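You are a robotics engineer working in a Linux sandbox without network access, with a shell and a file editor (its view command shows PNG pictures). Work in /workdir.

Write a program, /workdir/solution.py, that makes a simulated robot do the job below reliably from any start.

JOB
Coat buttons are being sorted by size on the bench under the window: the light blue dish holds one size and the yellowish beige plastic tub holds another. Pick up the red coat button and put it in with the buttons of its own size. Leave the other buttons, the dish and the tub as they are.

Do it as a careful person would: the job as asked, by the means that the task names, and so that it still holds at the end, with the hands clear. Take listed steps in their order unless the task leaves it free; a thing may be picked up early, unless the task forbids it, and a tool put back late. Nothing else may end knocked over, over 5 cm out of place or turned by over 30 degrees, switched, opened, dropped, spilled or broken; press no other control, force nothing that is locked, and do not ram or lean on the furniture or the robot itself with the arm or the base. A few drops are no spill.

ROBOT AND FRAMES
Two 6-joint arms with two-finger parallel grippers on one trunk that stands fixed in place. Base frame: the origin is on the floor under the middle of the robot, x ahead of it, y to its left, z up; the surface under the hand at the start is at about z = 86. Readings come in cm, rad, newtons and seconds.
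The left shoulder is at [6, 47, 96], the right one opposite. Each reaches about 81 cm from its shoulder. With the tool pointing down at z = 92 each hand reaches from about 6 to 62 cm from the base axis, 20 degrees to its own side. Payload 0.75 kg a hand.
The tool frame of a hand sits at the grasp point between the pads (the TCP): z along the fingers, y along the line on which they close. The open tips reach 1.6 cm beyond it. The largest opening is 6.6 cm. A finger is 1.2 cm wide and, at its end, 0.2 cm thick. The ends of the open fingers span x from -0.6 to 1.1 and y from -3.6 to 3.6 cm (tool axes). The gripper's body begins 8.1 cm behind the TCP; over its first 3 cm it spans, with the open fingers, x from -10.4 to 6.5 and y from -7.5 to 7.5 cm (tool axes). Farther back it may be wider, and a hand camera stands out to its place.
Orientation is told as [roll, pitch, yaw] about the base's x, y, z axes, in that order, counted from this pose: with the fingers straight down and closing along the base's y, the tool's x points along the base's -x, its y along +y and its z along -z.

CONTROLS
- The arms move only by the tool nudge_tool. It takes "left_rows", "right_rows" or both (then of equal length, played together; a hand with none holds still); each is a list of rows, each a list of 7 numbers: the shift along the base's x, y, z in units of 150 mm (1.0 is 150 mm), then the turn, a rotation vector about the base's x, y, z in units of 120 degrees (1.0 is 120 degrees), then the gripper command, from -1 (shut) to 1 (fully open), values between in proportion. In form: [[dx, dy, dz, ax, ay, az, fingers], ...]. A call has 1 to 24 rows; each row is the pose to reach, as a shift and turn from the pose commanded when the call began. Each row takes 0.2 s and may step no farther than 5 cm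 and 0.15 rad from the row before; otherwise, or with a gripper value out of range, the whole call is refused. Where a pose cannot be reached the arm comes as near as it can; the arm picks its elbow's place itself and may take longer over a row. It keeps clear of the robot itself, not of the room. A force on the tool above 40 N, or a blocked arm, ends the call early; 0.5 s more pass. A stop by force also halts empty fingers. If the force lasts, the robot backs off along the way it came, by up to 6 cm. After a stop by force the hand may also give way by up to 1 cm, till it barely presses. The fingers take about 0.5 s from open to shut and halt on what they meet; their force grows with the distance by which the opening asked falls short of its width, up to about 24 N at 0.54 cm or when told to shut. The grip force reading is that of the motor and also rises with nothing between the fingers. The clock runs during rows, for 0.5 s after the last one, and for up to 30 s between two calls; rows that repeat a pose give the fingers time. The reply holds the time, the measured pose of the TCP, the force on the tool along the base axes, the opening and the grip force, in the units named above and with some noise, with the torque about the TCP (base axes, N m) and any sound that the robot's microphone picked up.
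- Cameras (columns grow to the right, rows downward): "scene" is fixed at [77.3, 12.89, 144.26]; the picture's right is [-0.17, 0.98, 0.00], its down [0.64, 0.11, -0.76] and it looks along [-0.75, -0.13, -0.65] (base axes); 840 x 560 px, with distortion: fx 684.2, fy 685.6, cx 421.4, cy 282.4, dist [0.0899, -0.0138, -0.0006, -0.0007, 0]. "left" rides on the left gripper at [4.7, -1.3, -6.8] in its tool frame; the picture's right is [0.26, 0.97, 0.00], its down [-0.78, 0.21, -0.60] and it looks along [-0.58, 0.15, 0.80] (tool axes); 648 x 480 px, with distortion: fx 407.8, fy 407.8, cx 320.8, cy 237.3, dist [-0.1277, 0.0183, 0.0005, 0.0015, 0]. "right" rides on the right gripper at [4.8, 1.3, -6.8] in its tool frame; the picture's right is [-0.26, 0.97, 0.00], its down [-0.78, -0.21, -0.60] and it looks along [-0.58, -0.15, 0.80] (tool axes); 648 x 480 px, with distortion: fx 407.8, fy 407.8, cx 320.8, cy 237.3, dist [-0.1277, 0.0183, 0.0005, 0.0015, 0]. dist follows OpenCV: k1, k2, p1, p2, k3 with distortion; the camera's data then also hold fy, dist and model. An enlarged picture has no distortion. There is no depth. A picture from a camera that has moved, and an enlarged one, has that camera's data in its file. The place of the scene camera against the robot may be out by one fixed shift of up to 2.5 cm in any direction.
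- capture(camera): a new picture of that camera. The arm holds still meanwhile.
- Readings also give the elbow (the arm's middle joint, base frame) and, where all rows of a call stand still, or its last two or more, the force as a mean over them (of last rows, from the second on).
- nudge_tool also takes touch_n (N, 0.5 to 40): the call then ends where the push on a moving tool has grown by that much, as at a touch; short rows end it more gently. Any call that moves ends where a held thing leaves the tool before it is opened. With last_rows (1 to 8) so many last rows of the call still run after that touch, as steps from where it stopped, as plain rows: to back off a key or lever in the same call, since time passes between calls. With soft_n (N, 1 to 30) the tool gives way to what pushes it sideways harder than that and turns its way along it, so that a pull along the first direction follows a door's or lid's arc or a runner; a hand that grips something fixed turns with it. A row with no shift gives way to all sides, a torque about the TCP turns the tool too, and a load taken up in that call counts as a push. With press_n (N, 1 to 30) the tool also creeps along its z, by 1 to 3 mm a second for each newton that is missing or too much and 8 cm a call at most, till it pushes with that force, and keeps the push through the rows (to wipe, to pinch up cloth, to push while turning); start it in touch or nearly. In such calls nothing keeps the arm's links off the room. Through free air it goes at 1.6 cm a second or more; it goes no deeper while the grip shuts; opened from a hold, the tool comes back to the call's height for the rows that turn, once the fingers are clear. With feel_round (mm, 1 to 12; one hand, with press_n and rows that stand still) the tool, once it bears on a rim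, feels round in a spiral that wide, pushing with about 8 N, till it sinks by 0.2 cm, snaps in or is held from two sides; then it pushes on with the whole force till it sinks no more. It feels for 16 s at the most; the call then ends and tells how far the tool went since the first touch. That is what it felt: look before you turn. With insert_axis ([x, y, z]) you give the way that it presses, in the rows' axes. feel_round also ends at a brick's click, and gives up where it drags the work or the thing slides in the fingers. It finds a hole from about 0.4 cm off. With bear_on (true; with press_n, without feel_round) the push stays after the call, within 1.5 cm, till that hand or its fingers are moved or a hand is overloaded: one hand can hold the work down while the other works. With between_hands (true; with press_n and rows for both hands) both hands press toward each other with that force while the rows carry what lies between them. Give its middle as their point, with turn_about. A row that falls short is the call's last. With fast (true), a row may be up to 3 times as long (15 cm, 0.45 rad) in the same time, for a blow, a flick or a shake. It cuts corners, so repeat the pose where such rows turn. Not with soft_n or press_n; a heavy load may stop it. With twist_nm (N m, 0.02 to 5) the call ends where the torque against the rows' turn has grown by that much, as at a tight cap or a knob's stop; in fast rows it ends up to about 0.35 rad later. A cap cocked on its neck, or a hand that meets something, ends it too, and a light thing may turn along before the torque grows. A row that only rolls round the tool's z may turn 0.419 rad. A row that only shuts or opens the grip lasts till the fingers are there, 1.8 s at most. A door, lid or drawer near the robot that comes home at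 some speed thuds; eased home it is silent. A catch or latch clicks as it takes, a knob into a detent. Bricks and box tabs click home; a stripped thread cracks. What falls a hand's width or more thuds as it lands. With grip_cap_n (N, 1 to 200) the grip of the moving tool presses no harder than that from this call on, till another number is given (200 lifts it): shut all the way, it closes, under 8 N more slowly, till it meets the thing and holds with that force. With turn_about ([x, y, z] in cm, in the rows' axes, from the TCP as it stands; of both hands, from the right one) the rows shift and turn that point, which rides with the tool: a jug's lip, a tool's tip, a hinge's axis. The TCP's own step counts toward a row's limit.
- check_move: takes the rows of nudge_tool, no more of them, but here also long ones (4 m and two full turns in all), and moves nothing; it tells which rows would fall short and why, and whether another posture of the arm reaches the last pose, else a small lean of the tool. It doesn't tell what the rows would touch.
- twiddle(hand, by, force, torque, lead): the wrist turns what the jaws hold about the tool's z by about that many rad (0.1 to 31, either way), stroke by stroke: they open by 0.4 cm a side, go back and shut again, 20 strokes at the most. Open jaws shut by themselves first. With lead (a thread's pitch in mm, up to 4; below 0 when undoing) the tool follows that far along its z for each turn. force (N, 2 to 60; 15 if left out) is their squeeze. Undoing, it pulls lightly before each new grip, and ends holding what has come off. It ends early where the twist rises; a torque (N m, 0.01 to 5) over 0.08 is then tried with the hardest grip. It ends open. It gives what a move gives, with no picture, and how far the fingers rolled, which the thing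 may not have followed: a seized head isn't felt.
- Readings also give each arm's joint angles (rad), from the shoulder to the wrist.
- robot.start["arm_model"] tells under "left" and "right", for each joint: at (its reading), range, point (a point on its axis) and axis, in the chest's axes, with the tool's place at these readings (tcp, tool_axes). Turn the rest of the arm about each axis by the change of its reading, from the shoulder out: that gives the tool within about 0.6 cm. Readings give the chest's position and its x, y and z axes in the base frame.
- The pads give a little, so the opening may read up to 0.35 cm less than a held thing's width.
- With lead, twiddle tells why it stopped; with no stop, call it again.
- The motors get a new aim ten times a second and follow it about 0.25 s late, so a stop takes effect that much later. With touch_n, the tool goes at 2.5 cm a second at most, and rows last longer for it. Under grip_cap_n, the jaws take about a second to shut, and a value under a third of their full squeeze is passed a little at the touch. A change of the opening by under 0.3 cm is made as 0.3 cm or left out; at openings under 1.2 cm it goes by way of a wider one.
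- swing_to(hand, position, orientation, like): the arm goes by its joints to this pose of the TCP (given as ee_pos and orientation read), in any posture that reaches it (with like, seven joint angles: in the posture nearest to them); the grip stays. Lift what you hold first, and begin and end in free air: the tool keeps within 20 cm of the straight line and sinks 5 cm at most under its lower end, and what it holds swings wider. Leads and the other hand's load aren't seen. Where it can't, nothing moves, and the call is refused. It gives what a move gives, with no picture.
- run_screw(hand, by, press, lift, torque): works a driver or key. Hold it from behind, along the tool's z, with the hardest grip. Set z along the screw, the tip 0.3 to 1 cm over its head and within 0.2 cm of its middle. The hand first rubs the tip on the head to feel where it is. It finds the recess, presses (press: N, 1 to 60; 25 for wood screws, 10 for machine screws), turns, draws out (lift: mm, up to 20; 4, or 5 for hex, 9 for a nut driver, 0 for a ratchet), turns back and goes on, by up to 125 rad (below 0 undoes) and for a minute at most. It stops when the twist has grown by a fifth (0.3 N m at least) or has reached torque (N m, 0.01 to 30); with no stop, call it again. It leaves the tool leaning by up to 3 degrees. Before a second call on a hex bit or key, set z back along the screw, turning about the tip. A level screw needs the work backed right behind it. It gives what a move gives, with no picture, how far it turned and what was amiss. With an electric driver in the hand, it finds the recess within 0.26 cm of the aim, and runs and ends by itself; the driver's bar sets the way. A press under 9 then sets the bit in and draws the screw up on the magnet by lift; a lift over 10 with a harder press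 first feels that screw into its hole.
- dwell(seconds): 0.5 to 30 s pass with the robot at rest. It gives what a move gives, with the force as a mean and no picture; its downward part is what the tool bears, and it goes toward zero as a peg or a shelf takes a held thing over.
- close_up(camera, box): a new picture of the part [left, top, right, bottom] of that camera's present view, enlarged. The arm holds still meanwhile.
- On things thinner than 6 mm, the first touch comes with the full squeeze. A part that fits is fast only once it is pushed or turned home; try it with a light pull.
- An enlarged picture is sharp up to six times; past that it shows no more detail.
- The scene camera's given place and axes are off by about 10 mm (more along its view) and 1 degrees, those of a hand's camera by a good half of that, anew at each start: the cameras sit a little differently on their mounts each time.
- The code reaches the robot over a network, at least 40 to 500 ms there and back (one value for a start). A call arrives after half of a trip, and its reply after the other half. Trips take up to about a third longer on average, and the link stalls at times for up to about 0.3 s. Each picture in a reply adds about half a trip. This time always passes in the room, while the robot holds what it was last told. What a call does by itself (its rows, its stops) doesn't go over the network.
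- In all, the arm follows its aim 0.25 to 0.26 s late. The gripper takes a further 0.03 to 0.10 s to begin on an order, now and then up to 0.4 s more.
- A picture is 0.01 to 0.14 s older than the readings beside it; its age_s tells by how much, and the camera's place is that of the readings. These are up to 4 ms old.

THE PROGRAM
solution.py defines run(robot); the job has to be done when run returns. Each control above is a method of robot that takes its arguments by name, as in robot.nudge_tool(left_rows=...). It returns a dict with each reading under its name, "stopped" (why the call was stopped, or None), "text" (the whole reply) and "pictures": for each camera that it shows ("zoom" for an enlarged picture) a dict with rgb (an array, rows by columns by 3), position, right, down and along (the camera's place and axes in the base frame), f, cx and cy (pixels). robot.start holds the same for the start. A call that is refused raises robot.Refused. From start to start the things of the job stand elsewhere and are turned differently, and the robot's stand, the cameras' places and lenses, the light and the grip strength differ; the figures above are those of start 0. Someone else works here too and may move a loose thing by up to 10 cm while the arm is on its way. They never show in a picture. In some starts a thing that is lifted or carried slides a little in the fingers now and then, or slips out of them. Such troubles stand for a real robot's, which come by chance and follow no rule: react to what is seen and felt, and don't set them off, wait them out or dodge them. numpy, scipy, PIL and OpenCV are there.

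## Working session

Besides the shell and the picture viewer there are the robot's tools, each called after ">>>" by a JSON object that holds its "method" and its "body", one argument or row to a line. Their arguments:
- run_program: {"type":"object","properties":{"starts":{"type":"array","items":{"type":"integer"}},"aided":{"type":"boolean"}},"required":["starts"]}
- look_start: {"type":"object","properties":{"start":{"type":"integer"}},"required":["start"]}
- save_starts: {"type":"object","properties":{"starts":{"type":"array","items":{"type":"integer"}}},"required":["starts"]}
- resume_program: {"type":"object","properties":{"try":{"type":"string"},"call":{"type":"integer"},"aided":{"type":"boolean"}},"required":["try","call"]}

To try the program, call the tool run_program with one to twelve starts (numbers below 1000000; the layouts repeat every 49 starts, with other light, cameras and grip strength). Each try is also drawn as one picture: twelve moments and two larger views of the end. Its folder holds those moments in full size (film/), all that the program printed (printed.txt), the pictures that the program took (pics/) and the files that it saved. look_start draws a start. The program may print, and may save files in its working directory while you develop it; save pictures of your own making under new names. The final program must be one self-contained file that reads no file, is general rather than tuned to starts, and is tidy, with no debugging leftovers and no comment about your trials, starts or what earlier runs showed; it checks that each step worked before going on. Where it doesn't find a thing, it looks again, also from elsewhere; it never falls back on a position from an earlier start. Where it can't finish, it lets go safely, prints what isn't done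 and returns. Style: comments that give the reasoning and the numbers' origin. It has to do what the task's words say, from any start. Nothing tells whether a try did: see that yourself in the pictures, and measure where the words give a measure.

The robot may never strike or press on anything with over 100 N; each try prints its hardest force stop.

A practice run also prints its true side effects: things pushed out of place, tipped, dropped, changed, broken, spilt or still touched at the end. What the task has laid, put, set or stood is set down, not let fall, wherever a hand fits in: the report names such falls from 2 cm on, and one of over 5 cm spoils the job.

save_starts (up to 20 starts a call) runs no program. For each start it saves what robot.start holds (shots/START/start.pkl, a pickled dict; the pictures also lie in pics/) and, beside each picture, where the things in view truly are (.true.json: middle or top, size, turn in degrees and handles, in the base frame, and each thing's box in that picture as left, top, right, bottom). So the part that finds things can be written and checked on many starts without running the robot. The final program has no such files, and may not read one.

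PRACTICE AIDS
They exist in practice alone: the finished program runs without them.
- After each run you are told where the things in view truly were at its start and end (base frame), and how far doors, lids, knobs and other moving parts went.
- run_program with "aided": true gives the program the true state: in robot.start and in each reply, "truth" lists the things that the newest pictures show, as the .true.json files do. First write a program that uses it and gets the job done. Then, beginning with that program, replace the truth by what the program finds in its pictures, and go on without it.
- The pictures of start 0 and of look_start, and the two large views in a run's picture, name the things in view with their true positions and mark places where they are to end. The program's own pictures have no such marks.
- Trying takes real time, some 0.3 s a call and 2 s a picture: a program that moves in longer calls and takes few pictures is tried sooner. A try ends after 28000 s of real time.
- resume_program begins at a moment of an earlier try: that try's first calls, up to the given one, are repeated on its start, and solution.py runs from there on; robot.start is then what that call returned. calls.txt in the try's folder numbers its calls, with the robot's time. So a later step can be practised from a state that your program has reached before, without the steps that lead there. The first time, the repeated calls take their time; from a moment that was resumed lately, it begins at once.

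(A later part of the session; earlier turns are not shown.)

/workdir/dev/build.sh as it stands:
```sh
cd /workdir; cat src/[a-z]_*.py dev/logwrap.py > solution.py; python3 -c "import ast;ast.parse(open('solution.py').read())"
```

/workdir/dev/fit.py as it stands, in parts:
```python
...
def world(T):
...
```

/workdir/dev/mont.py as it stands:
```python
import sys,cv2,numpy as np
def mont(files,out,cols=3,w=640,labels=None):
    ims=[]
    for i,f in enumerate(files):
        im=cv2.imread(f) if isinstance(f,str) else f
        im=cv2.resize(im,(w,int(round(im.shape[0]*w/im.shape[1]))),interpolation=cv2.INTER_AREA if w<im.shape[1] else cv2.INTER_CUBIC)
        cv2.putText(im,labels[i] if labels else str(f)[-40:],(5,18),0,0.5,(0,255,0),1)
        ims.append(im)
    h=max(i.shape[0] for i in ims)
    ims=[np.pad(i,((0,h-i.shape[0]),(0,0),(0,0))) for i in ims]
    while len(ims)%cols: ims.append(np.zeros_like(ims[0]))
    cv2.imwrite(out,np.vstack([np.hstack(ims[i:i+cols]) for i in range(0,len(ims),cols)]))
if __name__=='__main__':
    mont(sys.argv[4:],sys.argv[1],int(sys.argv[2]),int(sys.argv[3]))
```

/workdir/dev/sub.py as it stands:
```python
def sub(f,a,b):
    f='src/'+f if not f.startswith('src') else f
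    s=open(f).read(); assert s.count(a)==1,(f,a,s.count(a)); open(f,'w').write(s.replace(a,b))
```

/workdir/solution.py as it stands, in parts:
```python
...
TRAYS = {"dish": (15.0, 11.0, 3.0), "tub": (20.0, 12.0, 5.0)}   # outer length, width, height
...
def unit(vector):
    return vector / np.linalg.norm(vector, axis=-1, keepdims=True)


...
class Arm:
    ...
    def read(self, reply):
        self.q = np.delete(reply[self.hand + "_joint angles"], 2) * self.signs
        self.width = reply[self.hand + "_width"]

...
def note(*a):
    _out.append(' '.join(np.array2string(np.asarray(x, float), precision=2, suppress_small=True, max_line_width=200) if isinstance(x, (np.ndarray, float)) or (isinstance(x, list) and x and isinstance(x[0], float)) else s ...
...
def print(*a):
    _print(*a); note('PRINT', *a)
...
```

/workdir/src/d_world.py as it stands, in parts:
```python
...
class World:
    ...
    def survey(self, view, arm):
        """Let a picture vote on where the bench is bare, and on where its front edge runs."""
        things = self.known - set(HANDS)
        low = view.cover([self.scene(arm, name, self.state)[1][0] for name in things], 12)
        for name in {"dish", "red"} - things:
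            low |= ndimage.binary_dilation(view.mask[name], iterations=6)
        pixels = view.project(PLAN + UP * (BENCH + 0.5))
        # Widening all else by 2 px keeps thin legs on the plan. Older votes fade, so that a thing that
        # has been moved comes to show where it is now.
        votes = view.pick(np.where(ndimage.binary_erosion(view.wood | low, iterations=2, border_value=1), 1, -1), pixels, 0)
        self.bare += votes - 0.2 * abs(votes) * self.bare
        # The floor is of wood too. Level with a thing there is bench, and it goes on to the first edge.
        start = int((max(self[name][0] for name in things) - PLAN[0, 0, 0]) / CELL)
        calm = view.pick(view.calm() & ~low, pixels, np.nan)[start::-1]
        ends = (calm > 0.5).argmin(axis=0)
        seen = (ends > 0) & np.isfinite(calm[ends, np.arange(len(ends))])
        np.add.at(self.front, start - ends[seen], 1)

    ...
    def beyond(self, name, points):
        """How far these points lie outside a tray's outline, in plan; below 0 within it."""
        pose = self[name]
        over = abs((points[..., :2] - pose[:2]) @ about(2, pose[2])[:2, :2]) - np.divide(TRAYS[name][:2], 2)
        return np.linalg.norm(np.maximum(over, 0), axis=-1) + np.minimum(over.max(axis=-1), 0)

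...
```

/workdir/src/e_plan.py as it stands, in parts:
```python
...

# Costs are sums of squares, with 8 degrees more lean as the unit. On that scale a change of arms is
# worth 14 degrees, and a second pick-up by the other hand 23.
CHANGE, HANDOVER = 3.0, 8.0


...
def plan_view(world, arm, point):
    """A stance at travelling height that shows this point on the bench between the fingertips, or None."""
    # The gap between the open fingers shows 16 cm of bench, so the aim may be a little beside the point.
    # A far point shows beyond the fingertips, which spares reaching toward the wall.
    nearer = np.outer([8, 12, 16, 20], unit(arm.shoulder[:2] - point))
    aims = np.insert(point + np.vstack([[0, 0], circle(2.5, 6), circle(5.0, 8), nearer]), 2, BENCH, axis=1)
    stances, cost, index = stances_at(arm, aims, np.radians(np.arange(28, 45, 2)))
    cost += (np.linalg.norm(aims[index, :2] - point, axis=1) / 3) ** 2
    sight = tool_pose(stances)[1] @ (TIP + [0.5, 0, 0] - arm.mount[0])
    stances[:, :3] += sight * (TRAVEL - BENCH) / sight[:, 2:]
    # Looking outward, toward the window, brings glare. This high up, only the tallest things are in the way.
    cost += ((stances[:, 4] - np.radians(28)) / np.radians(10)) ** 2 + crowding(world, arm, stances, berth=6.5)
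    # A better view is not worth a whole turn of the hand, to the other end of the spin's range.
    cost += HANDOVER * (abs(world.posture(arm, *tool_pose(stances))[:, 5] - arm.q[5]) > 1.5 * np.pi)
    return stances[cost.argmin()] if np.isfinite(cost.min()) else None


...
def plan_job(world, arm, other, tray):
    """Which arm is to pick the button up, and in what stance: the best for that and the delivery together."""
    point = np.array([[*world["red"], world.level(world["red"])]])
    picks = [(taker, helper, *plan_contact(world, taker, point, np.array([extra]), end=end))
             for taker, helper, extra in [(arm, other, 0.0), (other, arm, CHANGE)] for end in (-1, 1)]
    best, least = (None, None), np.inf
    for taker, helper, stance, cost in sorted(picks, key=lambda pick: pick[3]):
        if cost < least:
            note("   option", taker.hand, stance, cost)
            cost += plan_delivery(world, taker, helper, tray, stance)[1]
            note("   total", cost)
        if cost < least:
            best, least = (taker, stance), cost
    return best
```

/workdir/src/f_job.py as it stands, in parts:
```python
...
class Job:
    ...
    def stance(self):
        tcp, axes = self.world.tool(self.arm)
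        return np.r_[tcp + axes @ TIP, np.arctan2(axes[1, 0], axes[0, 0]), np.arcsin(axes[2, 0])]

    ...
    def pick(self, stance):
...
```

```bash
cd /workdir; cat src/f_job.py; cat runs/021_start70/out.txt | tail -60
```

```text
# ---------------------------------------------------------------------------------------------
# The job

class Job:
    # Points to look at in a search: views about 40 cm wide that tile the bench, from the middle outward.
    SEARCH = [(48, -12), (64, -10), (46, 8), (32, -12), (62, 10), (58, -32), (38, -32), (30, 10)]

    def __init__(self, robot):
        self.robot, self.world = robot, World()
        self.arms = {hand: Arm(robot, hand) for hand in HANDS}
        self.arm = self.arms["right"]       # the one at work
        self.taken = None                   # the stance in which it took the button
        for hand, arm in self.arms.items():
            self.world.fit_fingers(View(robot.start["pictures"][hand]), arm)

    @property
    def other(self):
        return next(arm for arm in self.arms.values() if arm is not self.arm)

    # Moving

    def stance(self):
        tcp, axes = self.world.tool(self.arm)
        return np.r_[tcp + axes @ TIP, np.arctan2(axes[1, 0], axes[0, 0]), np.arcsin(axes[2, 0])]

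    def posture(self, stance):
        return self.world.posture(self.arm, *tool_pose(stance))

    def go(self, stance, within=0.5, step=2.5):
        """Move the fingertips in a straight line, slowly if they hold the button."""
        now = self.stance()
        count = int(np.linalg.norm(stance[:3] - now[:3]) / 5) + 1
        path = self.posture(np.linspace(now, stance, count + 1)[1:])
        self.arm.follow(list(path), min(step, 1.25) if self.arm.holding else step)
        self.arm.settle(path[-1], within)

    def rise(self, height=HOVER, within=1.5):
        """Lift the fingertips to this height above the bench, if they are lower."""
        if self.stance()[2] < BENCH + 1.5:
            self.arm.dip(-2.2)
        now = self.stance()
        if now[2] < BENCH + height - within:
            self.go(raised(now, BENCH + height - now[2]), within)

    def travel(self, stance):
        """Swing by the joints to a stance well above the bench."""
        self.rise(TRAVEL - BENCH - 6)       # the rest of the height is gained on the way
        now, q = self.arm.q, self.posture(stance)
        path = [q]
        if abs(q[5] - now[5]) > 1:
            # A long spin sweeps the housing round, so it is done first, with the arm drawn in as at the start.
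            tucked = np.r_[now[0], min(now[1], 0.3), max(now[2], self.arm.BENT), now[3:]]
            path = [tucked, np.r_[tucked[:5], q[5]], q]
        self.arm.follow(path)
        self.arm.settle(q, 1.5)

    def fold(self, arm):
        """Lift a hand a little and fold its arm away, over the robot's own stand."""
        tcp, axes = arm.chain(arm.q)[2:]
        folded = np.array([-1.75 * arm.side, -0.3, 1.7, 0, 1.75, arm.q[5]])
        if abs(arm.q - folded).max() > 0.3:
            arm.follow([arm.solve(tcp + [-1.5, 0, 3], axes), folded])
            arm.settle(folded, 3.0)

    def touch(self, level, near):
        """Lower the fingertips onto what is under them, and tell how far above this level that is.

        The force readings are mostly friction, so the touch is told by the hand no longer following:
        three steps left undone press with about 7 N. Unless it has followed before and the level is
        `near`, that may still be the shoulder sticking, and three more are tried.
        """
        heights = [self.stance()[2] - level]
        for _ in range(18):
            self.arm.dip(0.2)
            heights.append(self.stance()[2] - level)
            note("touch", [0.0, 0.0, heights[-1]])
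            steps = 3 if heights[-1] < min(near, heights[0] - 0.15) else 6
            if len(heights) > steps and heights[-1 - steps] - heights[-1] < 0.12:
                return heights[-1]
        raise Setback("the fingertips met nothing")

    # Looking

    def look(self):
        view = View(self.robot.capture(camera=self.arm.hand)["pictures"][self.arm.hand])
        self.world.learn(view, self.arm)
        note("look", sorted(view.fitted), self.stance(), self.world["red"], self.world["size"])
        return view

    def look_at(self, point):
        """A picture of this point from above, or from where the hand is if it can't get there."""
        stance = plan_view(self.world, self.arm, point)
        if stance is not None:
            self.travel(stance)
        return self.look()

    def views_of(self, name):
        """Pictures from right above a thing, wherever it is now: each from elsewhere, while more are wanted."""
        world, search = self.world, iter(self.SEARCH)
        misses = 0 if name in world.known else 2
        for shift in [(0, 0), (-4, 3), (4, -3)] * 5:
            if misses < 2:
                point = world[name][:2] + shift
            elif name in world.glimpses:
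                point = world.glimpses.pop(name)[1]
            elif (point := next(search, None)) is None:
                return
            view = self.look_at(point)
            misses = 0 if name in view.fitted else misses + 1
            if misses == 0 and np.linalg.norm(world[name][:2] - point) < 7:
                yield view

    def find(self, name):
        view = next(self.views_of(name), None)
        if view is None:
            raise Impasse(f"the {'red button' if name == 'red' else name} is nowhere to be seen")
        return view

    def choose_tray(self):
        """Measure all the buttons, and name the tray that holds the red one's size."""
        for tray in TRAYS:
            any(self.world.others[tray] for _ in self.views_of(tray))
        discs = next(filter(None, (view.red_discs() for view in self.views_of("red"))), None)
        if not discs:
            raise Impasse("the red button is nowhere to be seen")
        size = discs[0][1]
        sizes = {tray: np.median(found, axis=0)[2]
                 for tray, found in self.world.others.items() if found}
        print(f"The red button is {size:.1f} cm across;", ", ".join(f"{d:.1f} cm in the {t}" for t, d in sizes.items()))
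        misfit = {tray: abs(np.log(diameter / size)) for tray, diameter in sizes.items()}
        tray = min(misfit, key=misfit.get, default=None)
        # A pixel is 3 % of a button. With one tray unseen, the other has to match by itself.
        if tray is None or misfit[tray] > (0.15 if len(misfit) == 2 else 0.07):
            raise Impasse("no buttons of the red one's size were found")
        return tray

    # Handling

    def choose_grasp(self, tray):
        """Put to work the arm that does best, and give the stance in which it is to take the button."""
        for _ in range(3):
            arm, stance = plan_job(self.world, self.arm, self.other, tray)
            if arm is None:
                break
            if arm is self.arm:
                note("pick", arm.hand, stance)
                return stance
            self.fold(self.arm)
            self.arm = arm
            # Its errors are learnt from the tray's outline, seen in the middle and then at the side.
            self.look_at(self.world[tray][:2])
            self.find("red")
        raise Setback(f"neither hand can take the red button to the {tray}")

    def pick(self, stance):
        world, arm = self.world, self.arm

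        def aim_anew(allowance=0):
            before = world["red"].copy()
            if "red" not in self.look().fitted or np.linalg.norm(world["red"] - before) > 1.5:
                raise Setback("the red button is no longer where it was")
            stance[:2] = world["red"] + allowance

        self.travel(raised(stance, HOVER))
        aim_anew()
        arm.set_grip(world["size"][0] + PLAY)
        self.go(raised(stance, 5.0))
        aim_anew()
        drift = np.zeros(2)     # to allow for: how the fingertips wander as they touch down
        for _ in range(4):
            self.go(raised(stance, 1.5), within=0.3)
            aim_anew(drift)
            self.go(raised(stance, 0.6), within=0.12, step=0.5)
            height = self.touch(stance[2], near=0.3)
            aim_anew()
            miss = (stance - self.stance())[:2]
            ahead, left = miss @ about(2, stance[3])[:2, :2]
            note("offset", ahead, left, height)
            # The pads' low corners span 1 cm at the rim's height, and the rim has to meet them in the middle.
            # The height is known to 0.3 cm.
            if -0.2 < ahead < 0.35 and abs(left) < PLAY / 2 - 0.15 and height < 0.55:
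                break
            drift += miss / 2
        else:
            raise Setback("the fingertips did not come down beside the button")
        self.taken = stance
        arm.set_grip(0)
        note("grip", arm.width)
        # The pads give by up to 0.35 cm.
        if not -0.55 < arm.width - world["size"][0] < 0.4:
            raise Setback("the fingers missed the button")

    def carry(self, stance):
        """Take the button to above this stance, no higher than the rims on the way call for."""
        way = np.linspace(self.stance()[:3], stance[:3], 20)
        rims = [TRAYS[name][2] for name in self.world.known & set(TRAYS) if self.world.beyond(name, way).min() < 6]
        height = max(rims, default=1.0) + 1.2
        self.rise(height, within=0.3)
        self.go(raised(stance, BENCH + height - stance[2]), within=0.8)

    def deliver(self, tray):
        """Carry the button to the tray, or within the other arm's reach, and lay it down."""
        world = self.world
        for _ in range(3):
            stance, cost = plan_delivery(world, self.arm, self.other, tray, self.stance())
            note("lay", stance, cost)
            if not np.isfinite(cost):
                raise Setback(f"there is no way into the {tray}")
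            before = world[tray].copy()
            self.carry(stance)
            if tray not in self.look().fitted and world.tray_at(stance):
                raise Setback(f"the {tray} is no longer where it was")
            # A turn of 0.2 rad moves the tray's buttons as far as a shift of 1 cm.
            if np.linalg.norm((world[tray] - before) * [1, 1, 5]) < 1.0:
                stance[:2] += (world[tray] - before)[:2]
                return self.lay(stance)
        raise Setback(f"the {tray} does not stay where it was seen")

    def lay(self, stance):
        """Lower the button till it lies, or as far as the hand fits in, and only then let it go."""
        level = self.world.level(stance)
        self.go(raised(stance, max(level + 0.7 - stance[2], 0)), within=0.25, step=0.8)
        if stance[2] < level + 0.1:
            self.touch(level, near=0.5)
        if self.stance()[2] > level + 1.7:      # the height is known to 0.3 cm, and 2 cm would be a fall
            raise Setback("the hand came down on something")
        self.world["red"][:] = self.stance()[:2]
        self.arm.set_grip(self.arm.width + RELEASE)

    def back_off(self):
        """Put the button back where it was taken from, if it is held, and draw the open hand back.

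        Looking round is left to an empty hand: from that height, a button that slipped could be lost.
        """
        now = self.stance()
        if self.arm.holding and now[2] > self.world.level(now) + THICK:
            self.carry(self.taken)
            self.lay(self.taken)
        elif self.arm.grip == 0:        # shut on the button where it lies, or on nothing
            self.arm.set_grip(self.arm.width + RELEASE)
        self.rise()
        if self.arm.grip < OPEN:
            self.arm.set_grip(OPEN)

    def run(self):
        tray = None
        for _ in range(10):
            try:
                self.back_off()
                self.fold(self.other)
                if tray is None:
                    tray = self.choose_tray()
                elif tray not in self.find("red").fitted:
                    self.find(tray)
                if self.world.tray_at(self.world["red"]) == tray:
                    return print(f"The red button lies in the {tray}.")
                self.pick(self.choose_grasp(tray))
                self.deliver(tray)
            except Setback as setback:
                print(f"Trying again: {setback}.")
                self.world.leeway += 0.25       # so that a tight plan that has failed is not simply repeated
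        raise Impasse("too many attempts failed")


def run(robot):
    job = Job(robot)
    try:
        job.run()
    except (Impasse, Setback, robot.Refused) as reason:
        print(f"Not done: the red button is not with its own size, as {reason}.")
        try:
            job.back_off()
        except (Setback, robot.Refused) as reason:
            print(f"The hand could not draw back: {reason}.")
touch [0.   0.   0.12]
touch [0.   0.   0.12]
   call 65
      anew dish [55.  10.5  0. ] 0.22327821
      anew tub [ 55.  -15.5   0. ] 0.07215638
   fits left fin+188/0.83/0 dis- tub- red+26/1.00/2
look ['fingers', 'red'] [ 40.46  15.65 111.54  -0.5    0.51] [38.64 13.  ] [2.82]
   call 67
      anew dish [54.5  9.5  0. ] 0.6391086
   fits left fin+188/0.96/0 dis- dis- dis+207/1.00/1 tub+122/0.98/4 red+26/1.00/6
look ['dish', 'fingers', 'red', 'tub'] [ 52.1    6.54 111.27  -0.45   0.74] [38.72 12.78] [2.81]
   call 69
      anew tub [ 55. -17.   0.] 0.22983891
   fits left fin+188/0.78/0 dis+219/0.97/1 tub- red+26/1.00/1
look ['dish', 'fingers', 'red'] [ 49.94  15.11 110.    -0.28   0.55] [38.74 12.73] [2.81]
   option left [38.74 12.73 86.   -0.51  0.31] 0.
   total 0.45
pick left [38.74 12.73 86.   -0.51  0.31]
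   call 72
      anew dish [ 17.  -11.5   0. ] 3.9055742e-16
      anew tub [24.5  52.   -1.31] 3.5527137e-16
   fits left fin-188/0.54/0 dis- tub- red+50/1.00/1
look ['red'] [35.18 14.84 98.45 -0.51  0.32] [38.75 12.74] [2.81]
   call 75
      anew dish [ 29.5  -10.5    0.44] 1.8678015e-16
      anew tub [ 33.5 -13.   -1.4] 1.6600635e-16
   fits left fin+170/0.98/0 dis- tub- red+85/1.00/1
look ['fingers', 'red'] [37.38 13.17 91.4  -0.51  0.32] [38.76 12.75] [2.81]
   call 77
      anew dish [36.   31.5   1.22] 1.2212454e-16
      anew tub [ 36.   -10.5    1.13] 1.3192731e-16
   fits left fin+170/1.00/0 dis- tub- red+120/1.00/1
look ['fingers', 'red'] [38.28 13.14 87.32 -0.51  0.31] [38.78 12.74] [2.82]
touch [0.   0.   0.47]
touch [0.   0.   0.27]
touch [0.   0.   0.07]
touch [ 0.  0. -0.]
touch [ 0.    0.   -0.03]
touch [ 0.    0.   -0.03]
   call 88
      anew dish [37.   26.5  -0.35] 1.04838036e-16
      anew tub [36.   -9.5  -1.13] 1.00946654e-16
   fits left fin+170/1.00/0 dis- tub- red+134/1.00/0
look ['fingers', 'red'] [38.61 12.82 86.01 -0.51  0.31] [38.79 12.74] [2.82]
offset 0.2 0.01 -0.03
grip 2.74
lay [54.39  9.36 86.4  -0.36  0.35] 0.46
   call 93
      anew tub [ 47.5  -12.5   -0.26] 1.1855677e-16
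   fits left fin+160/0.85/0 dis+159/1.00/1 tub-
look ['dish', 'fingers'] [53.42  9.47 90.41 -0.37  0.36] [38.78 12.7 ] [2.82]
touch [0.   0.   0.46]
touch [0.   0.   0.24]
touch [0.   0.   0.23]
touch [0.  0.  0.2]
touch [0.   0.   0.21]
   call 106
   fits left fin+188/0.92/0 dis+214/1.00/4 tub+52/0.98/1 red+26/0.96/3
look ['dish', 'fingers', 'red', 'tub'] [ 53.18  13.37 111.33  -0.34   0.6 ] [54.48  9.46] [2.81]
PRINT The red button lies in the dish.
```

```bash
cd /workdir; head -75 runs/021_start70/out.txt; cat runs/021_start70/printed.txt; cat dev/calls.py; ls runs/021_start70 runs/021_start70/pics | head -80
```

```text
   call 7
      anew dish [56.5  8.   0. ] 0.44138265
      anew tub [ 52.5 -14.5   0. ] 0.6157726
      anew red [37.7  15.05] 0.91
   fits right fin+158/0.95/0 dis+150/0.99/5 tub+184/1.00/0 red+25/0.96/0
look ['dish', 'fingers', 'red', 'tub'] [ 48.19 -14.14 110.46   0.34   0.44] [37.65 15.27] [2.76]
   call 9
   fits right fin+158/1.00/0 dis+198/1.00/3 tub+32/0.97/0 red+25/0.96/1
look ['dish', 'fingers', 'red', 'tub'] [ 46.1    3.44 111.74   0.76   0.78] [36.77 14.7 ] [2.79]
   call 12
      anew red None 0
   fits right fin+158/0.95/0 dis+110/0.98/7 tub+283/1.00/4 red-
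look ['dish', 'fingers', 'tub'] [ 53.78 -18.5  110.7    0.3    0.51] [37.25 14.21] [2.77]
   call 14
      anew tub [45.   62.5  -1.13] 4.440892e-16
   fits right fin-158/0.72/0 dis+125/0.91/2 tub- red+26/1.00/0
look ['dish', 'red'] [ 35.55   7.11 111.32   0.81   0.74] [37.09 14.16] [2.78]
PRINT The red button is 2.9 cm across; 2.9 cm in the dish, 2.1 cm in the tub
PRINT Try case E
   option left [37.09 14.16 86.   -0.51  0.31] 3.
   total 7.61
   option right [37.09 14.16 86.    0.9   0.56] 4.12
   total 19.72
   option left [37.09 14.16 86.   -1.01  0.31] 5.78
   total 17.34
   option right [37.09 14.16 86.    1.3   0.56] 6.79
   total 25.09
   call 22
      anew dish [56.   8.5  0. ] 0.6651921
   fits left fin+188/0.88/0 dis-217/0.53/3 dis+219/0.98/5 tub+38/0.82/1 red+26/1.00/1
look ['dish', 'fingers', 'red', 'tub'] [ 50.31  14.13 110.71  -0.17   0.58] [38.1  13.41] [2.79]
   call 25
      anew tub [ 54.5 -15.5   0. ] 0.039761547
   fits left fin+188/0.80/0 dis+83/0.96/4 tub- red+26/1.00/1
look ['dish', 'fingers', 'red'] [ 39.4   16.48 111.35  -0.49   0.49] [38.2  13.32] [2.81]
   option left [38.2  13.32 86.   -0.51  0.31] 0.
   total 5.05
   option left [38.2  13.32 86.   -1.01  0.31] 2.78
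   total 14.09
pick left [38.2  13.32 86.   -0.51  0.31]
   call 27
      anew dish [20.5  52.5  -1.22] 3.5527137e-16
      anew tub [ 31.   -14.    -0.35] 3.678185e-16
   fits left fin-188/0.54/0 dis- tub- red+52/0.98/4
look ['red'] [34.35 15.64 97.85 -0.51  0.31] [38.3 13.2] [2.81]
   call 30
      anew dish [ 27.5  -10.5   -1.31] 1.9821103e-16
      anew tub [ 26.  -12.5  -1.4] 2.092558e-16
   fits left fin+170/0.98/1 dis- tub- red+89/1.00/4
look ['fingers', 'red'] [37.04 14.12 90.99 -0.51  0.32] [38.46 13.03] [2.82]
   call 33
      anew dish [33.   33.5  -1.22] 1.110223e-16
      anew tub [ 34.   -10.5   -0.96] 1.2252931e-16
   fits left fin+170/1.00/0 dis- tub- red+117/1.00/4
look ['fingers', 'red'] [38.44 13.21 87.38 -0.51  0.33] [38.61 12.88] [2.82]
touch [0.   0.   0.53]
touch [0.   0.   0.21]
touch [0.   0.   0.11]
touch [0.   0.   0.05]
touch [0.   0.   0.01]
touch [0.   0.   0.01]
   call 41
      anew dish [38.5  -6.5  -0.61] 8.9819486e-17
      anew tub [35.5  -8.   -1.05] 9.1018025e-17
   fits left fin+170/1.00/0 dis- tub- red+134/1.00/2
look ['fingers', 'red'] [38.62 12.87 86.06 -0.51  0.31] [38.69 12.8 ] [2.82]
offset 0.1 -0.03 0.01
grip 2.74
lay [57.12 -1.62 86.4  -0.56  0.63] 7.43
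   call 47
      anew dish [55.5  8.   0. ] 0.04597701
      anew tub [ 48.5  -18.     0.09] 0.0010740838
   fits left fin+160/0.86/0 dis- tub-
look ['fingers'] [56.64 -1.67 90.57 -0.56  0.64] [38.69 12.79] [2.82]
PRINT Trying again: the dish is no longer where it was.
The red button is 2.9 cm across; 2.9 cm in the dish, 2.1 cm in the tub
Trying again: the dish is no longer where it was.
The red button lies in the dish.
exec(open('dev/off.py').read())
def note(*a): pass
r=sys.argv[1]; lo,hi=int(sys.argv[2]),int(sys.argv[3])
L=pickle.load(open(r+'/log.pkl','rb')); J=Job(Fake(L[0][2]))
for i,(name,kw,rep) in enumerate(L):
    if name=='nudge_tool':
        h=list(kw)[0][:-5]; a=J.arms[h]; a.read(rep); t,R=a.chain(a.q)[2:]
        rows=np.array(list(kw.values())[0])
        if lo<=i<=hi: print(i,h[0],len(rows),'cmd',rows[-1,:3]*15,'tip',t+R@TIP,'hd/ln %.2f %.2f'%(np.arctan2(R[1,0],R[0,0]),np.arcsin(R[2,0])),'q',a.q,'F',np.round(rep[h+'_force']),'w',a.width,'STOP' if rep['stopped'] else '')
    elif lo<=i<=hi: print(i,name)
runs/021_start70:
calls.txt
film
film.png
log.pkl
out.txt
pics
printed.txt
solution.py

runs/021_start70/pics:
000_left.json
000_left.png
000_right.json
000_right.png
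000_scene.json
000_scene.png
009_right.json
009_right.png
012_right.json
012_right.png
015_right.json
015_right.png
018_right.json
018_right.png
029_left.json
029_left.png
033_left.json
033_left.png
035_left.json
035_left.png
039_left.json
039_left.png
042_left.json
042_left.png
052_left.json
052_left.png
060_left.json
060_left.png
082_left.json
082_left.png
085_left.json
085_left.png
087_left.json
087_left.png
090_left.json
090_left.png
094_left.json
094_left.png
097_left.json
097_left.png
109_left.json
109_left.png
115_left.json
115_left.png
130_left.json
130_left.png
```

```bash
cd /workdir; python3 dev/calls.py runs/021_start70 41 69; python3 dev/mont.py dev/m1.png 3 500 runs/021_start70/pics/029_left.png runs/021_start70/pics/052_left.png runs/021_start70/pics/082_left.png runs/021_start70/pics/085_left.png runs/021_start70/pics/115_left.png runs/021_start70/pics/130_left.png
```

```text
41 capture
42 l 8 cmd [0. 0. 0.] tip [39.18 12.71 85.9 ] hd/ln -0.53 0.32 q [-0.87  0.36  1.75  0.22  0.76  2.65] F [-4.  9. 10.] w 2.74 
43 l 6 cmd [ 0.37 -0.45  3.78] tip [39.   11.92 87.42] hd/ln -0.53 0.35 q [-0.88  0.33  1.75  0.22  0.75  2.65] F [  8. -10.  -5.] w 2.74 
44 l 4 cmd [-0.52  0.16  2.91] tip [38.49 12.2  90.03] hd/ln -0.53 0.35 q [-0.89  0.28  1.74  0.22  0.83  2.65] F [ 2.  0. -9.] w 2.74 
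45 l 20 cmd [ 16.91 -13.43  -1.33] tip [55.69 -1.88 90.21] hd/ln -0.58 0.64 q [-0.84  0.93  0.7   0.24  0.92  2.79] F [-20.  23.  -2.] w 2.74 
46 l 2 cmd [ 0.61 -0.44 -0.04] tip [56.3  -2.3  90.16] hd/ln -0.58 0.65 q [-0.83  0.96  0.63  0.24  0.93  2.79] F [-21.  24.  -3.] w 2.74 
47 capture
48 l 20 cmd [-16.45  13.34   0.76] tip [39.9  11.35 89.82] hd/ln -0.54 0.36 q [-0.88  0.32  1.68  0.22  0.83  2.67] F [ 10. -13.  -3.] w 2.74 
49 l 3 cmd [-1.81  1.54 -0.11] tip [38.   12.88 89.86] hd/ln -0.55 0.33 q [-0.89  0.27  1.76  0.21  0.84  2.67] F [ 11. -13.  -4.] w 2.74 
50 l 8 cmd [ 0.57 -0.33 -4.76] tip [38.35 12.47 86.81] hd/ln -0.53 0.33 q [-0.88  0.33  1.77  0.21  0.76  2.64] F [-2.  1.  5.] w 2.74 
51 l 3 cmd [ 0.32 -0.15 -0.31] tip [38.55 12.43 86.23] hd/ln -0.54 0.32 q [-0.88  0.34  1.77  0.21  0.74  2.66] F [-6.  6.  2.] w 2.74 
52 l 3 cmd [ 0.11 -0.09  0.24] tip [38.61 12.4  86.34] hd/ln -0.54 0.33 q [-0.88  0.34  1.77  0.22  0.75  2.66] F [-8. 10.  1.] w 2.74 
53 l 3 cmd [-0.02  0.03 -0.2 ] tip [38.67 12.38 86.31] hd/ln -0.54 0.33 q [-0.88  0.34  1.77  0.22  0.75  2.66] F [-4.  7.  3.] w 2.74 
54 l 3 cmd [-0.02  0.03 -0.2 ] tip [38.71 12.35 86.2 ] hd/ln -0.54 0.33 q [-0.88  0.35  1.77  0.22  0.74  2.66] F [-3.  3.  5.] w 2.74 
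55 l 3 cmd [-0.02  0.03 -0.2 ] tip [38.74 12.48 85.92] hd/ln -0.55 0.32 q [-0.88  0.35  1.77  0.23  0.75  2.66] F [-7.  9.  2.] w 2.74 
56 l 3 cmd [-0.02  0.03 -0.2 ] tip [38.74 12.48 85.92] hd/ln -0.55 0.32 q [-0.88  0.35  1.77  0.23  0.75  2.66] F [-2.  2.  7.] w 2.74 
57 l 3 cmd [-0.02  0.03 -0.2 ] tip [38.74 12.5  85.9 ] hd/ln -0.55 0.32 q [-0.88  0.35  1.76  0.23  0.75  2.66] F [-8. 10.  6.] w 2.74 
58 l 3 cmd [-0.03  0.03 -0.2 ] tip [38.74 12.5  85.9 ] hd/ln -0.55 0.32 q [-0.88  0.35  1.76  0.23  0.75  2.65] F [-5.  7. 10.] w 2.74 
59 l 8 cmd [0. 0. 0.] tip [38.59 12.24 85.87] hd/ln -0.55 0.32 q [-0.89  0.36  1.76  0.23  0.75  2.65] F [-8.  7.  9.] w 3.61 
60 l 6 cmd [ 0.37 -0.44  3.66] tip [38.85 12.27 87.04] hd/ln -0.55 0.34 q [-0.88  0.33  1.76  0.23  0.75  2.66] F [ 4. -6. -7.] w 3.62 
61 l 7 cmd [-2.98  2.05 10.9 ] tip [36.28 14.03 98.1 ] hd/ln -0.53 0.35 q [-0.91  0.1   1.69  0.2   1.04  2.68] F [ 2. -2. -8.] w 3.62 
62 l 8 cmd [0. 0. 0.] tip [36.32 13.97 98.33] hd/ln -0.53 0.35 q [-0.91  0.1   1.69  0.2   1.04  2.68] F [ 2. -2. -7.] w 6.6 
63 l 5 cmd [-2.74  1.65  6.84] tip [ 33.79  15.53 105.13] hd/ln -0.52 0.36 q [-0.94 -0.02  1.61  0.2   1.24  2.67] F [ 2. -2. -7.] w 6.6 
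64 l 4 cmd [7.21 0.09 4.89] tip [ 40.85  15.59 111.48] hd/ln -0.51 0.52 q [-0.82  0.05  1.36  0.21  1.25  2.8 ] F [-9. 10. -9.] w 6.6 
65 capture
66 l 7 cmd [10.77 -9.5  -0.23] tip [ 52.04   6.03 111.17] hd/ln -0.47 0.75 q [-0.83  0.47  0.86  0.32  1.13  2.73] F [-15.  18. -10.] w 6.6 
67 capture
68 l 5 cmd [-2.22  9.46  0.66] tip [ 50.04  14.99 110.07] hd/ln -0.28 0.58 q [-0.75  0.32  1.06  0.34  1.29  2.63] F [ 14. -14.   5.] w 6.6 
69 capture
```

View /workdir/dev/m1.png

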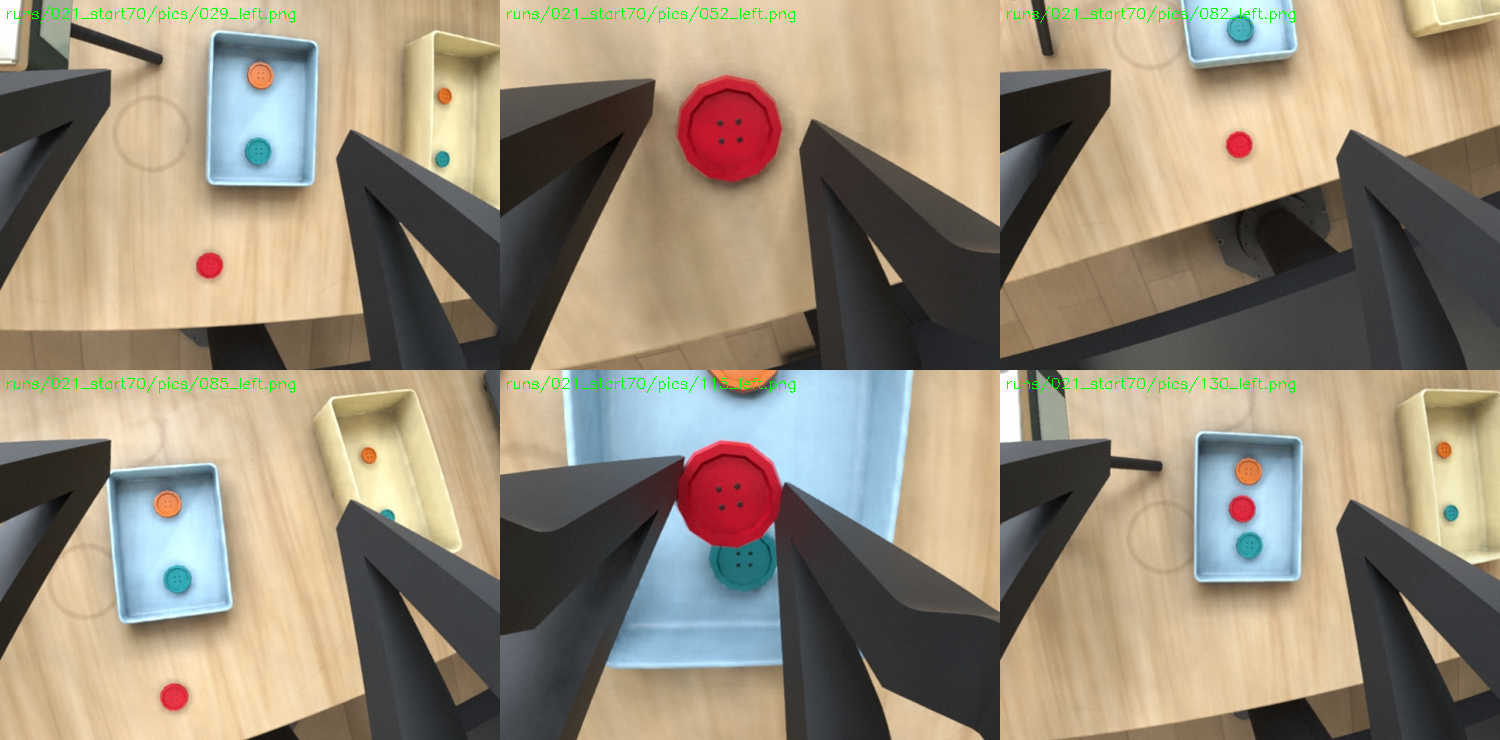

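```bash
cd /workdir; cat dev/sub.py; cat > /tmp/e1.py <<'EOF'
exec(open('dev/sub.py').read())
sub('f_job.py', '''        way = np.linspace(self.stance()[:3], stance[:3], 20)
        rims = [TRAYS[name][2] for name in self.world.known & set(TRAYS) if self.world.beyond(name, way).min() < 6]
        height = max(rims, default=1.0) + 1.2
''', '''        world, way = self.world, np.linspace(self.stance(), stance, 20)
        rims = [TRAYS[name][2] for name in world.known & set(TRAYS) if world.beyond(name, way).min() < 6]
        # The arm may sag by a centimetre. The button tilts as the hand's lean changes, which lowers its edge.
        tilt = abs(way[:, 4] - self.taken[4]).max()
        height = max(rims, default=1.0) + 1.2 + world["size"][0] / 2 * np.sin(tilt)
''')
sub('e_plan.py', '''# Costs are sums of squares, with 8 degrees more lean as the unit. On that scale a change of arms is
# worth 14 degrees, and a second pick-up by the other hand 23.
CHANGE, HANDOVER = 3.0, 8.0
''', '''# Costs are sums of squares, with 8 degrees more lean as the unit. On that scale a change of arms is
# worth 14 degrees; a second pick-up by the other hand, or a whole turn of the hand, is worth 23.
CHANGE, HANDOVER, WHOLE_TURN = 3.0, 8.0, 8.0
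''')
sub('e_plan.py', '''    # A better view is not worth a whole turn of the hand, to the other end of the spin's range.
    cost += HANDOVER * (''', '''    # Some headings lie at the other end of the spin's range.
    cost += WHOLE_TURN * (''')
sub('e_plan.py', '''        if cost < least:
            note("   option"''', '''        if cost < least:        # else no delivery can make up for it
            note("   option"''')
sub('d_world.py', '''        votes = view.pick(np.where(ndimage.binary_erosion(view.wood | low, iterations=2, border_value=1), 1, -1), pixels, 0)
''', '''        bare = ndimage.binary_erosion(view.wood | low, iterations=2, border_value=1)
        votes = view.pick(np.where(bare, 1, -1), pixels, 0)
''')
EOF
python3 /tmp/e1.py
cat > dev/final.sh <<'EOF'
cd /workdir; cat src/[a-z]_*.py | grep -v -E '^\s*note\(|^\s*self\.report = ' > solution.py; python3 -c "import ast;ast.parse(open('solution.py').read())"
EOF
bash dev/final.sh; awk 'length>118{print FILENAME": "FNR": "length}' solution.py; grep -n -i -E 'note\(|report|debug|trial[^)]|start [0-9]' solution.py; wc solution.py
python3 - <<'EOF'
import ast,collections,re
s=open('/workdir/solution.py').read(); t=ast.parse(s)
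names=collections.Counter(re.findall(r'[A-Za-z_][A-Za-z_0-9]*',s))
for n in ast.walk(t):
    if isinstance(n,(ast.FunctionDef,ast.ClassDef)) and names[n.name]<2: print('unused def',n.name)
    if isinstance(n,ast.Name) and isinstance(n.ctx,ast.Store) and names[n.id]<2: print('unused name',n.id)
    if isinstance(n,ast.Attribute) and isinstance(n.ctx,ast.Store) and names[n.attr]<2: print('unused attr',n.attr)
    if isinstance(n,ast.FunctionDef):
        st={x.id for x in ast.walk(n) if isinstance(x,ast.Name) and isinstance(x.ctx,ast.Store)}|{a.arg for a in n.args.args}
        ld={x.id for x in ast.walk(n) if isinstance(x,ast.Name) and isinstance(x.ctx,ast.Load)}
        u=st-ld-{'_','self'}
        if u: print('unused local',n.name,u)
EOF
bash dev/build.sh
```

```text
def sub(f,a,b):
    f='src/'+f if not f.startswith('src') else f
    s=open(f).read(); assert s.count(a)==1,(f,a,s.count(a)); open(f,'w').write(s.replace(a,b))
solution.py: 759: 119
solution.py: 985: 120
 1128  8048 60596 solution.py
unused def __getitem__
```

>>> {"method": "run_program", "body": {
  "starts": [183]
}}

```text
start 183: the program ran to its end; ended at 133 s after 65 calls; force stops 0; side effects: none; picture: runs/022_start183/film.png
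truly, at the start (base frame, cm): coat button middle [45.2, 18.7, 86.2], turned 0.0 degrees; capsule dish top [55.0, 3.5, 86.3], turned 0.0 degrees; camera shutter button middle [56.0, 21.5, 103.6], slid to -0.0 (shut 0.0, open 0.2); camera middle [60.0, 20.5, 94.6], turned -180.0 degrees; camera lens cap middle [60.3, 27.9, 99.2], turned to 0.0 degrees (shut 0.0, open 110.0); camera power switch middle [63.5, 21.5, 103.9], turned to -7.0 degrees (shut -7.0, open 7.0); coat button middle [51.0, 3.5, 86.6], turned 0.0 degrees; coat button middle [51.0, -20.5, 86.6], turned 0.0 degrees; capsule dish middle [55.0, 3.5, 87.5], turned 0.0 degrees; peg tub middle [55.0, -20.5, 88.5], turned 0.0 degrees; coat button middle [59.0, 3.5, 86.6], turned 0.0 degrees; coat button middle [59.0, -20.5, 86.6], turned 0.0 degrees; photo booth light switch middle [36.1, 56.5, 89.1], turned to -7.0 degrees (shut -7.0, open 7.0)
truly, at the end (base frame, cm): coat button middle [54.0, 1.8, 86.6], turned -48.0 degrees; capsule dish top [54.9, 3.2, 86.3], turned 0.0 degrees; camera shutter button middle [56.0, 21.5, 103.6], slid to -0.0 (shut 0.0, open 0.2); camera power switch middle [63.5, 21.5, 103.9], turned to -7.0 degrees (shut -7.0, open 7.0); camera middle [60.0, 20.5, 94.6], turned -180.0 degrees; camera lens cap middle [60.3, 27.9, 99.2], turned to 0.0 degrees (shut 0.0, open 110.0); coat button middle [51.0, 3.2, 86.6], turned 0.0 degrees; capsule dish middle [54.9, 3.2, 87.5], turned 0.0 degrees; coat button middle [59.0, 3.2, 86.6], turned 0.0 degrees; peg tub middle [55.0, -20.5, 88.5], turned 0.0 degrees; coat button middle [51.0, -20.5, 86.6], turned 0.0 degrees; coat button middle [59.0, -20.5, 86.6], turned 0.0 degrees
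truly, parts that move: camera shutter button slides from 0 (shut) to 2 (open) mm: -0 at the start, -0 to -0 on the way, -0 at the end; camera lens cap turns from 0 (shut) to 110 (open) degrees: 0 at the start, 0 to 0 on the way, 0 at the end; camera power switch turns from -7 (shut) to 7 (open) degrees: -7 at the start, -7 to -7 on the way, -7 at the end; photo booth light switch turns from -7 (shut) to 7 (open) degrees: -7 at the start, -7 to -7 on the way, -7 at the end; photo booth turntable turns from 0 (shut) to 360 (open) degrees: -0 at the start, -0 to -0 on the way, -0 at the end
The red button is 2.9 cm across; 3.0 cm in the dish, 2.1 cm in the tub
The red button lies in the dish.
```

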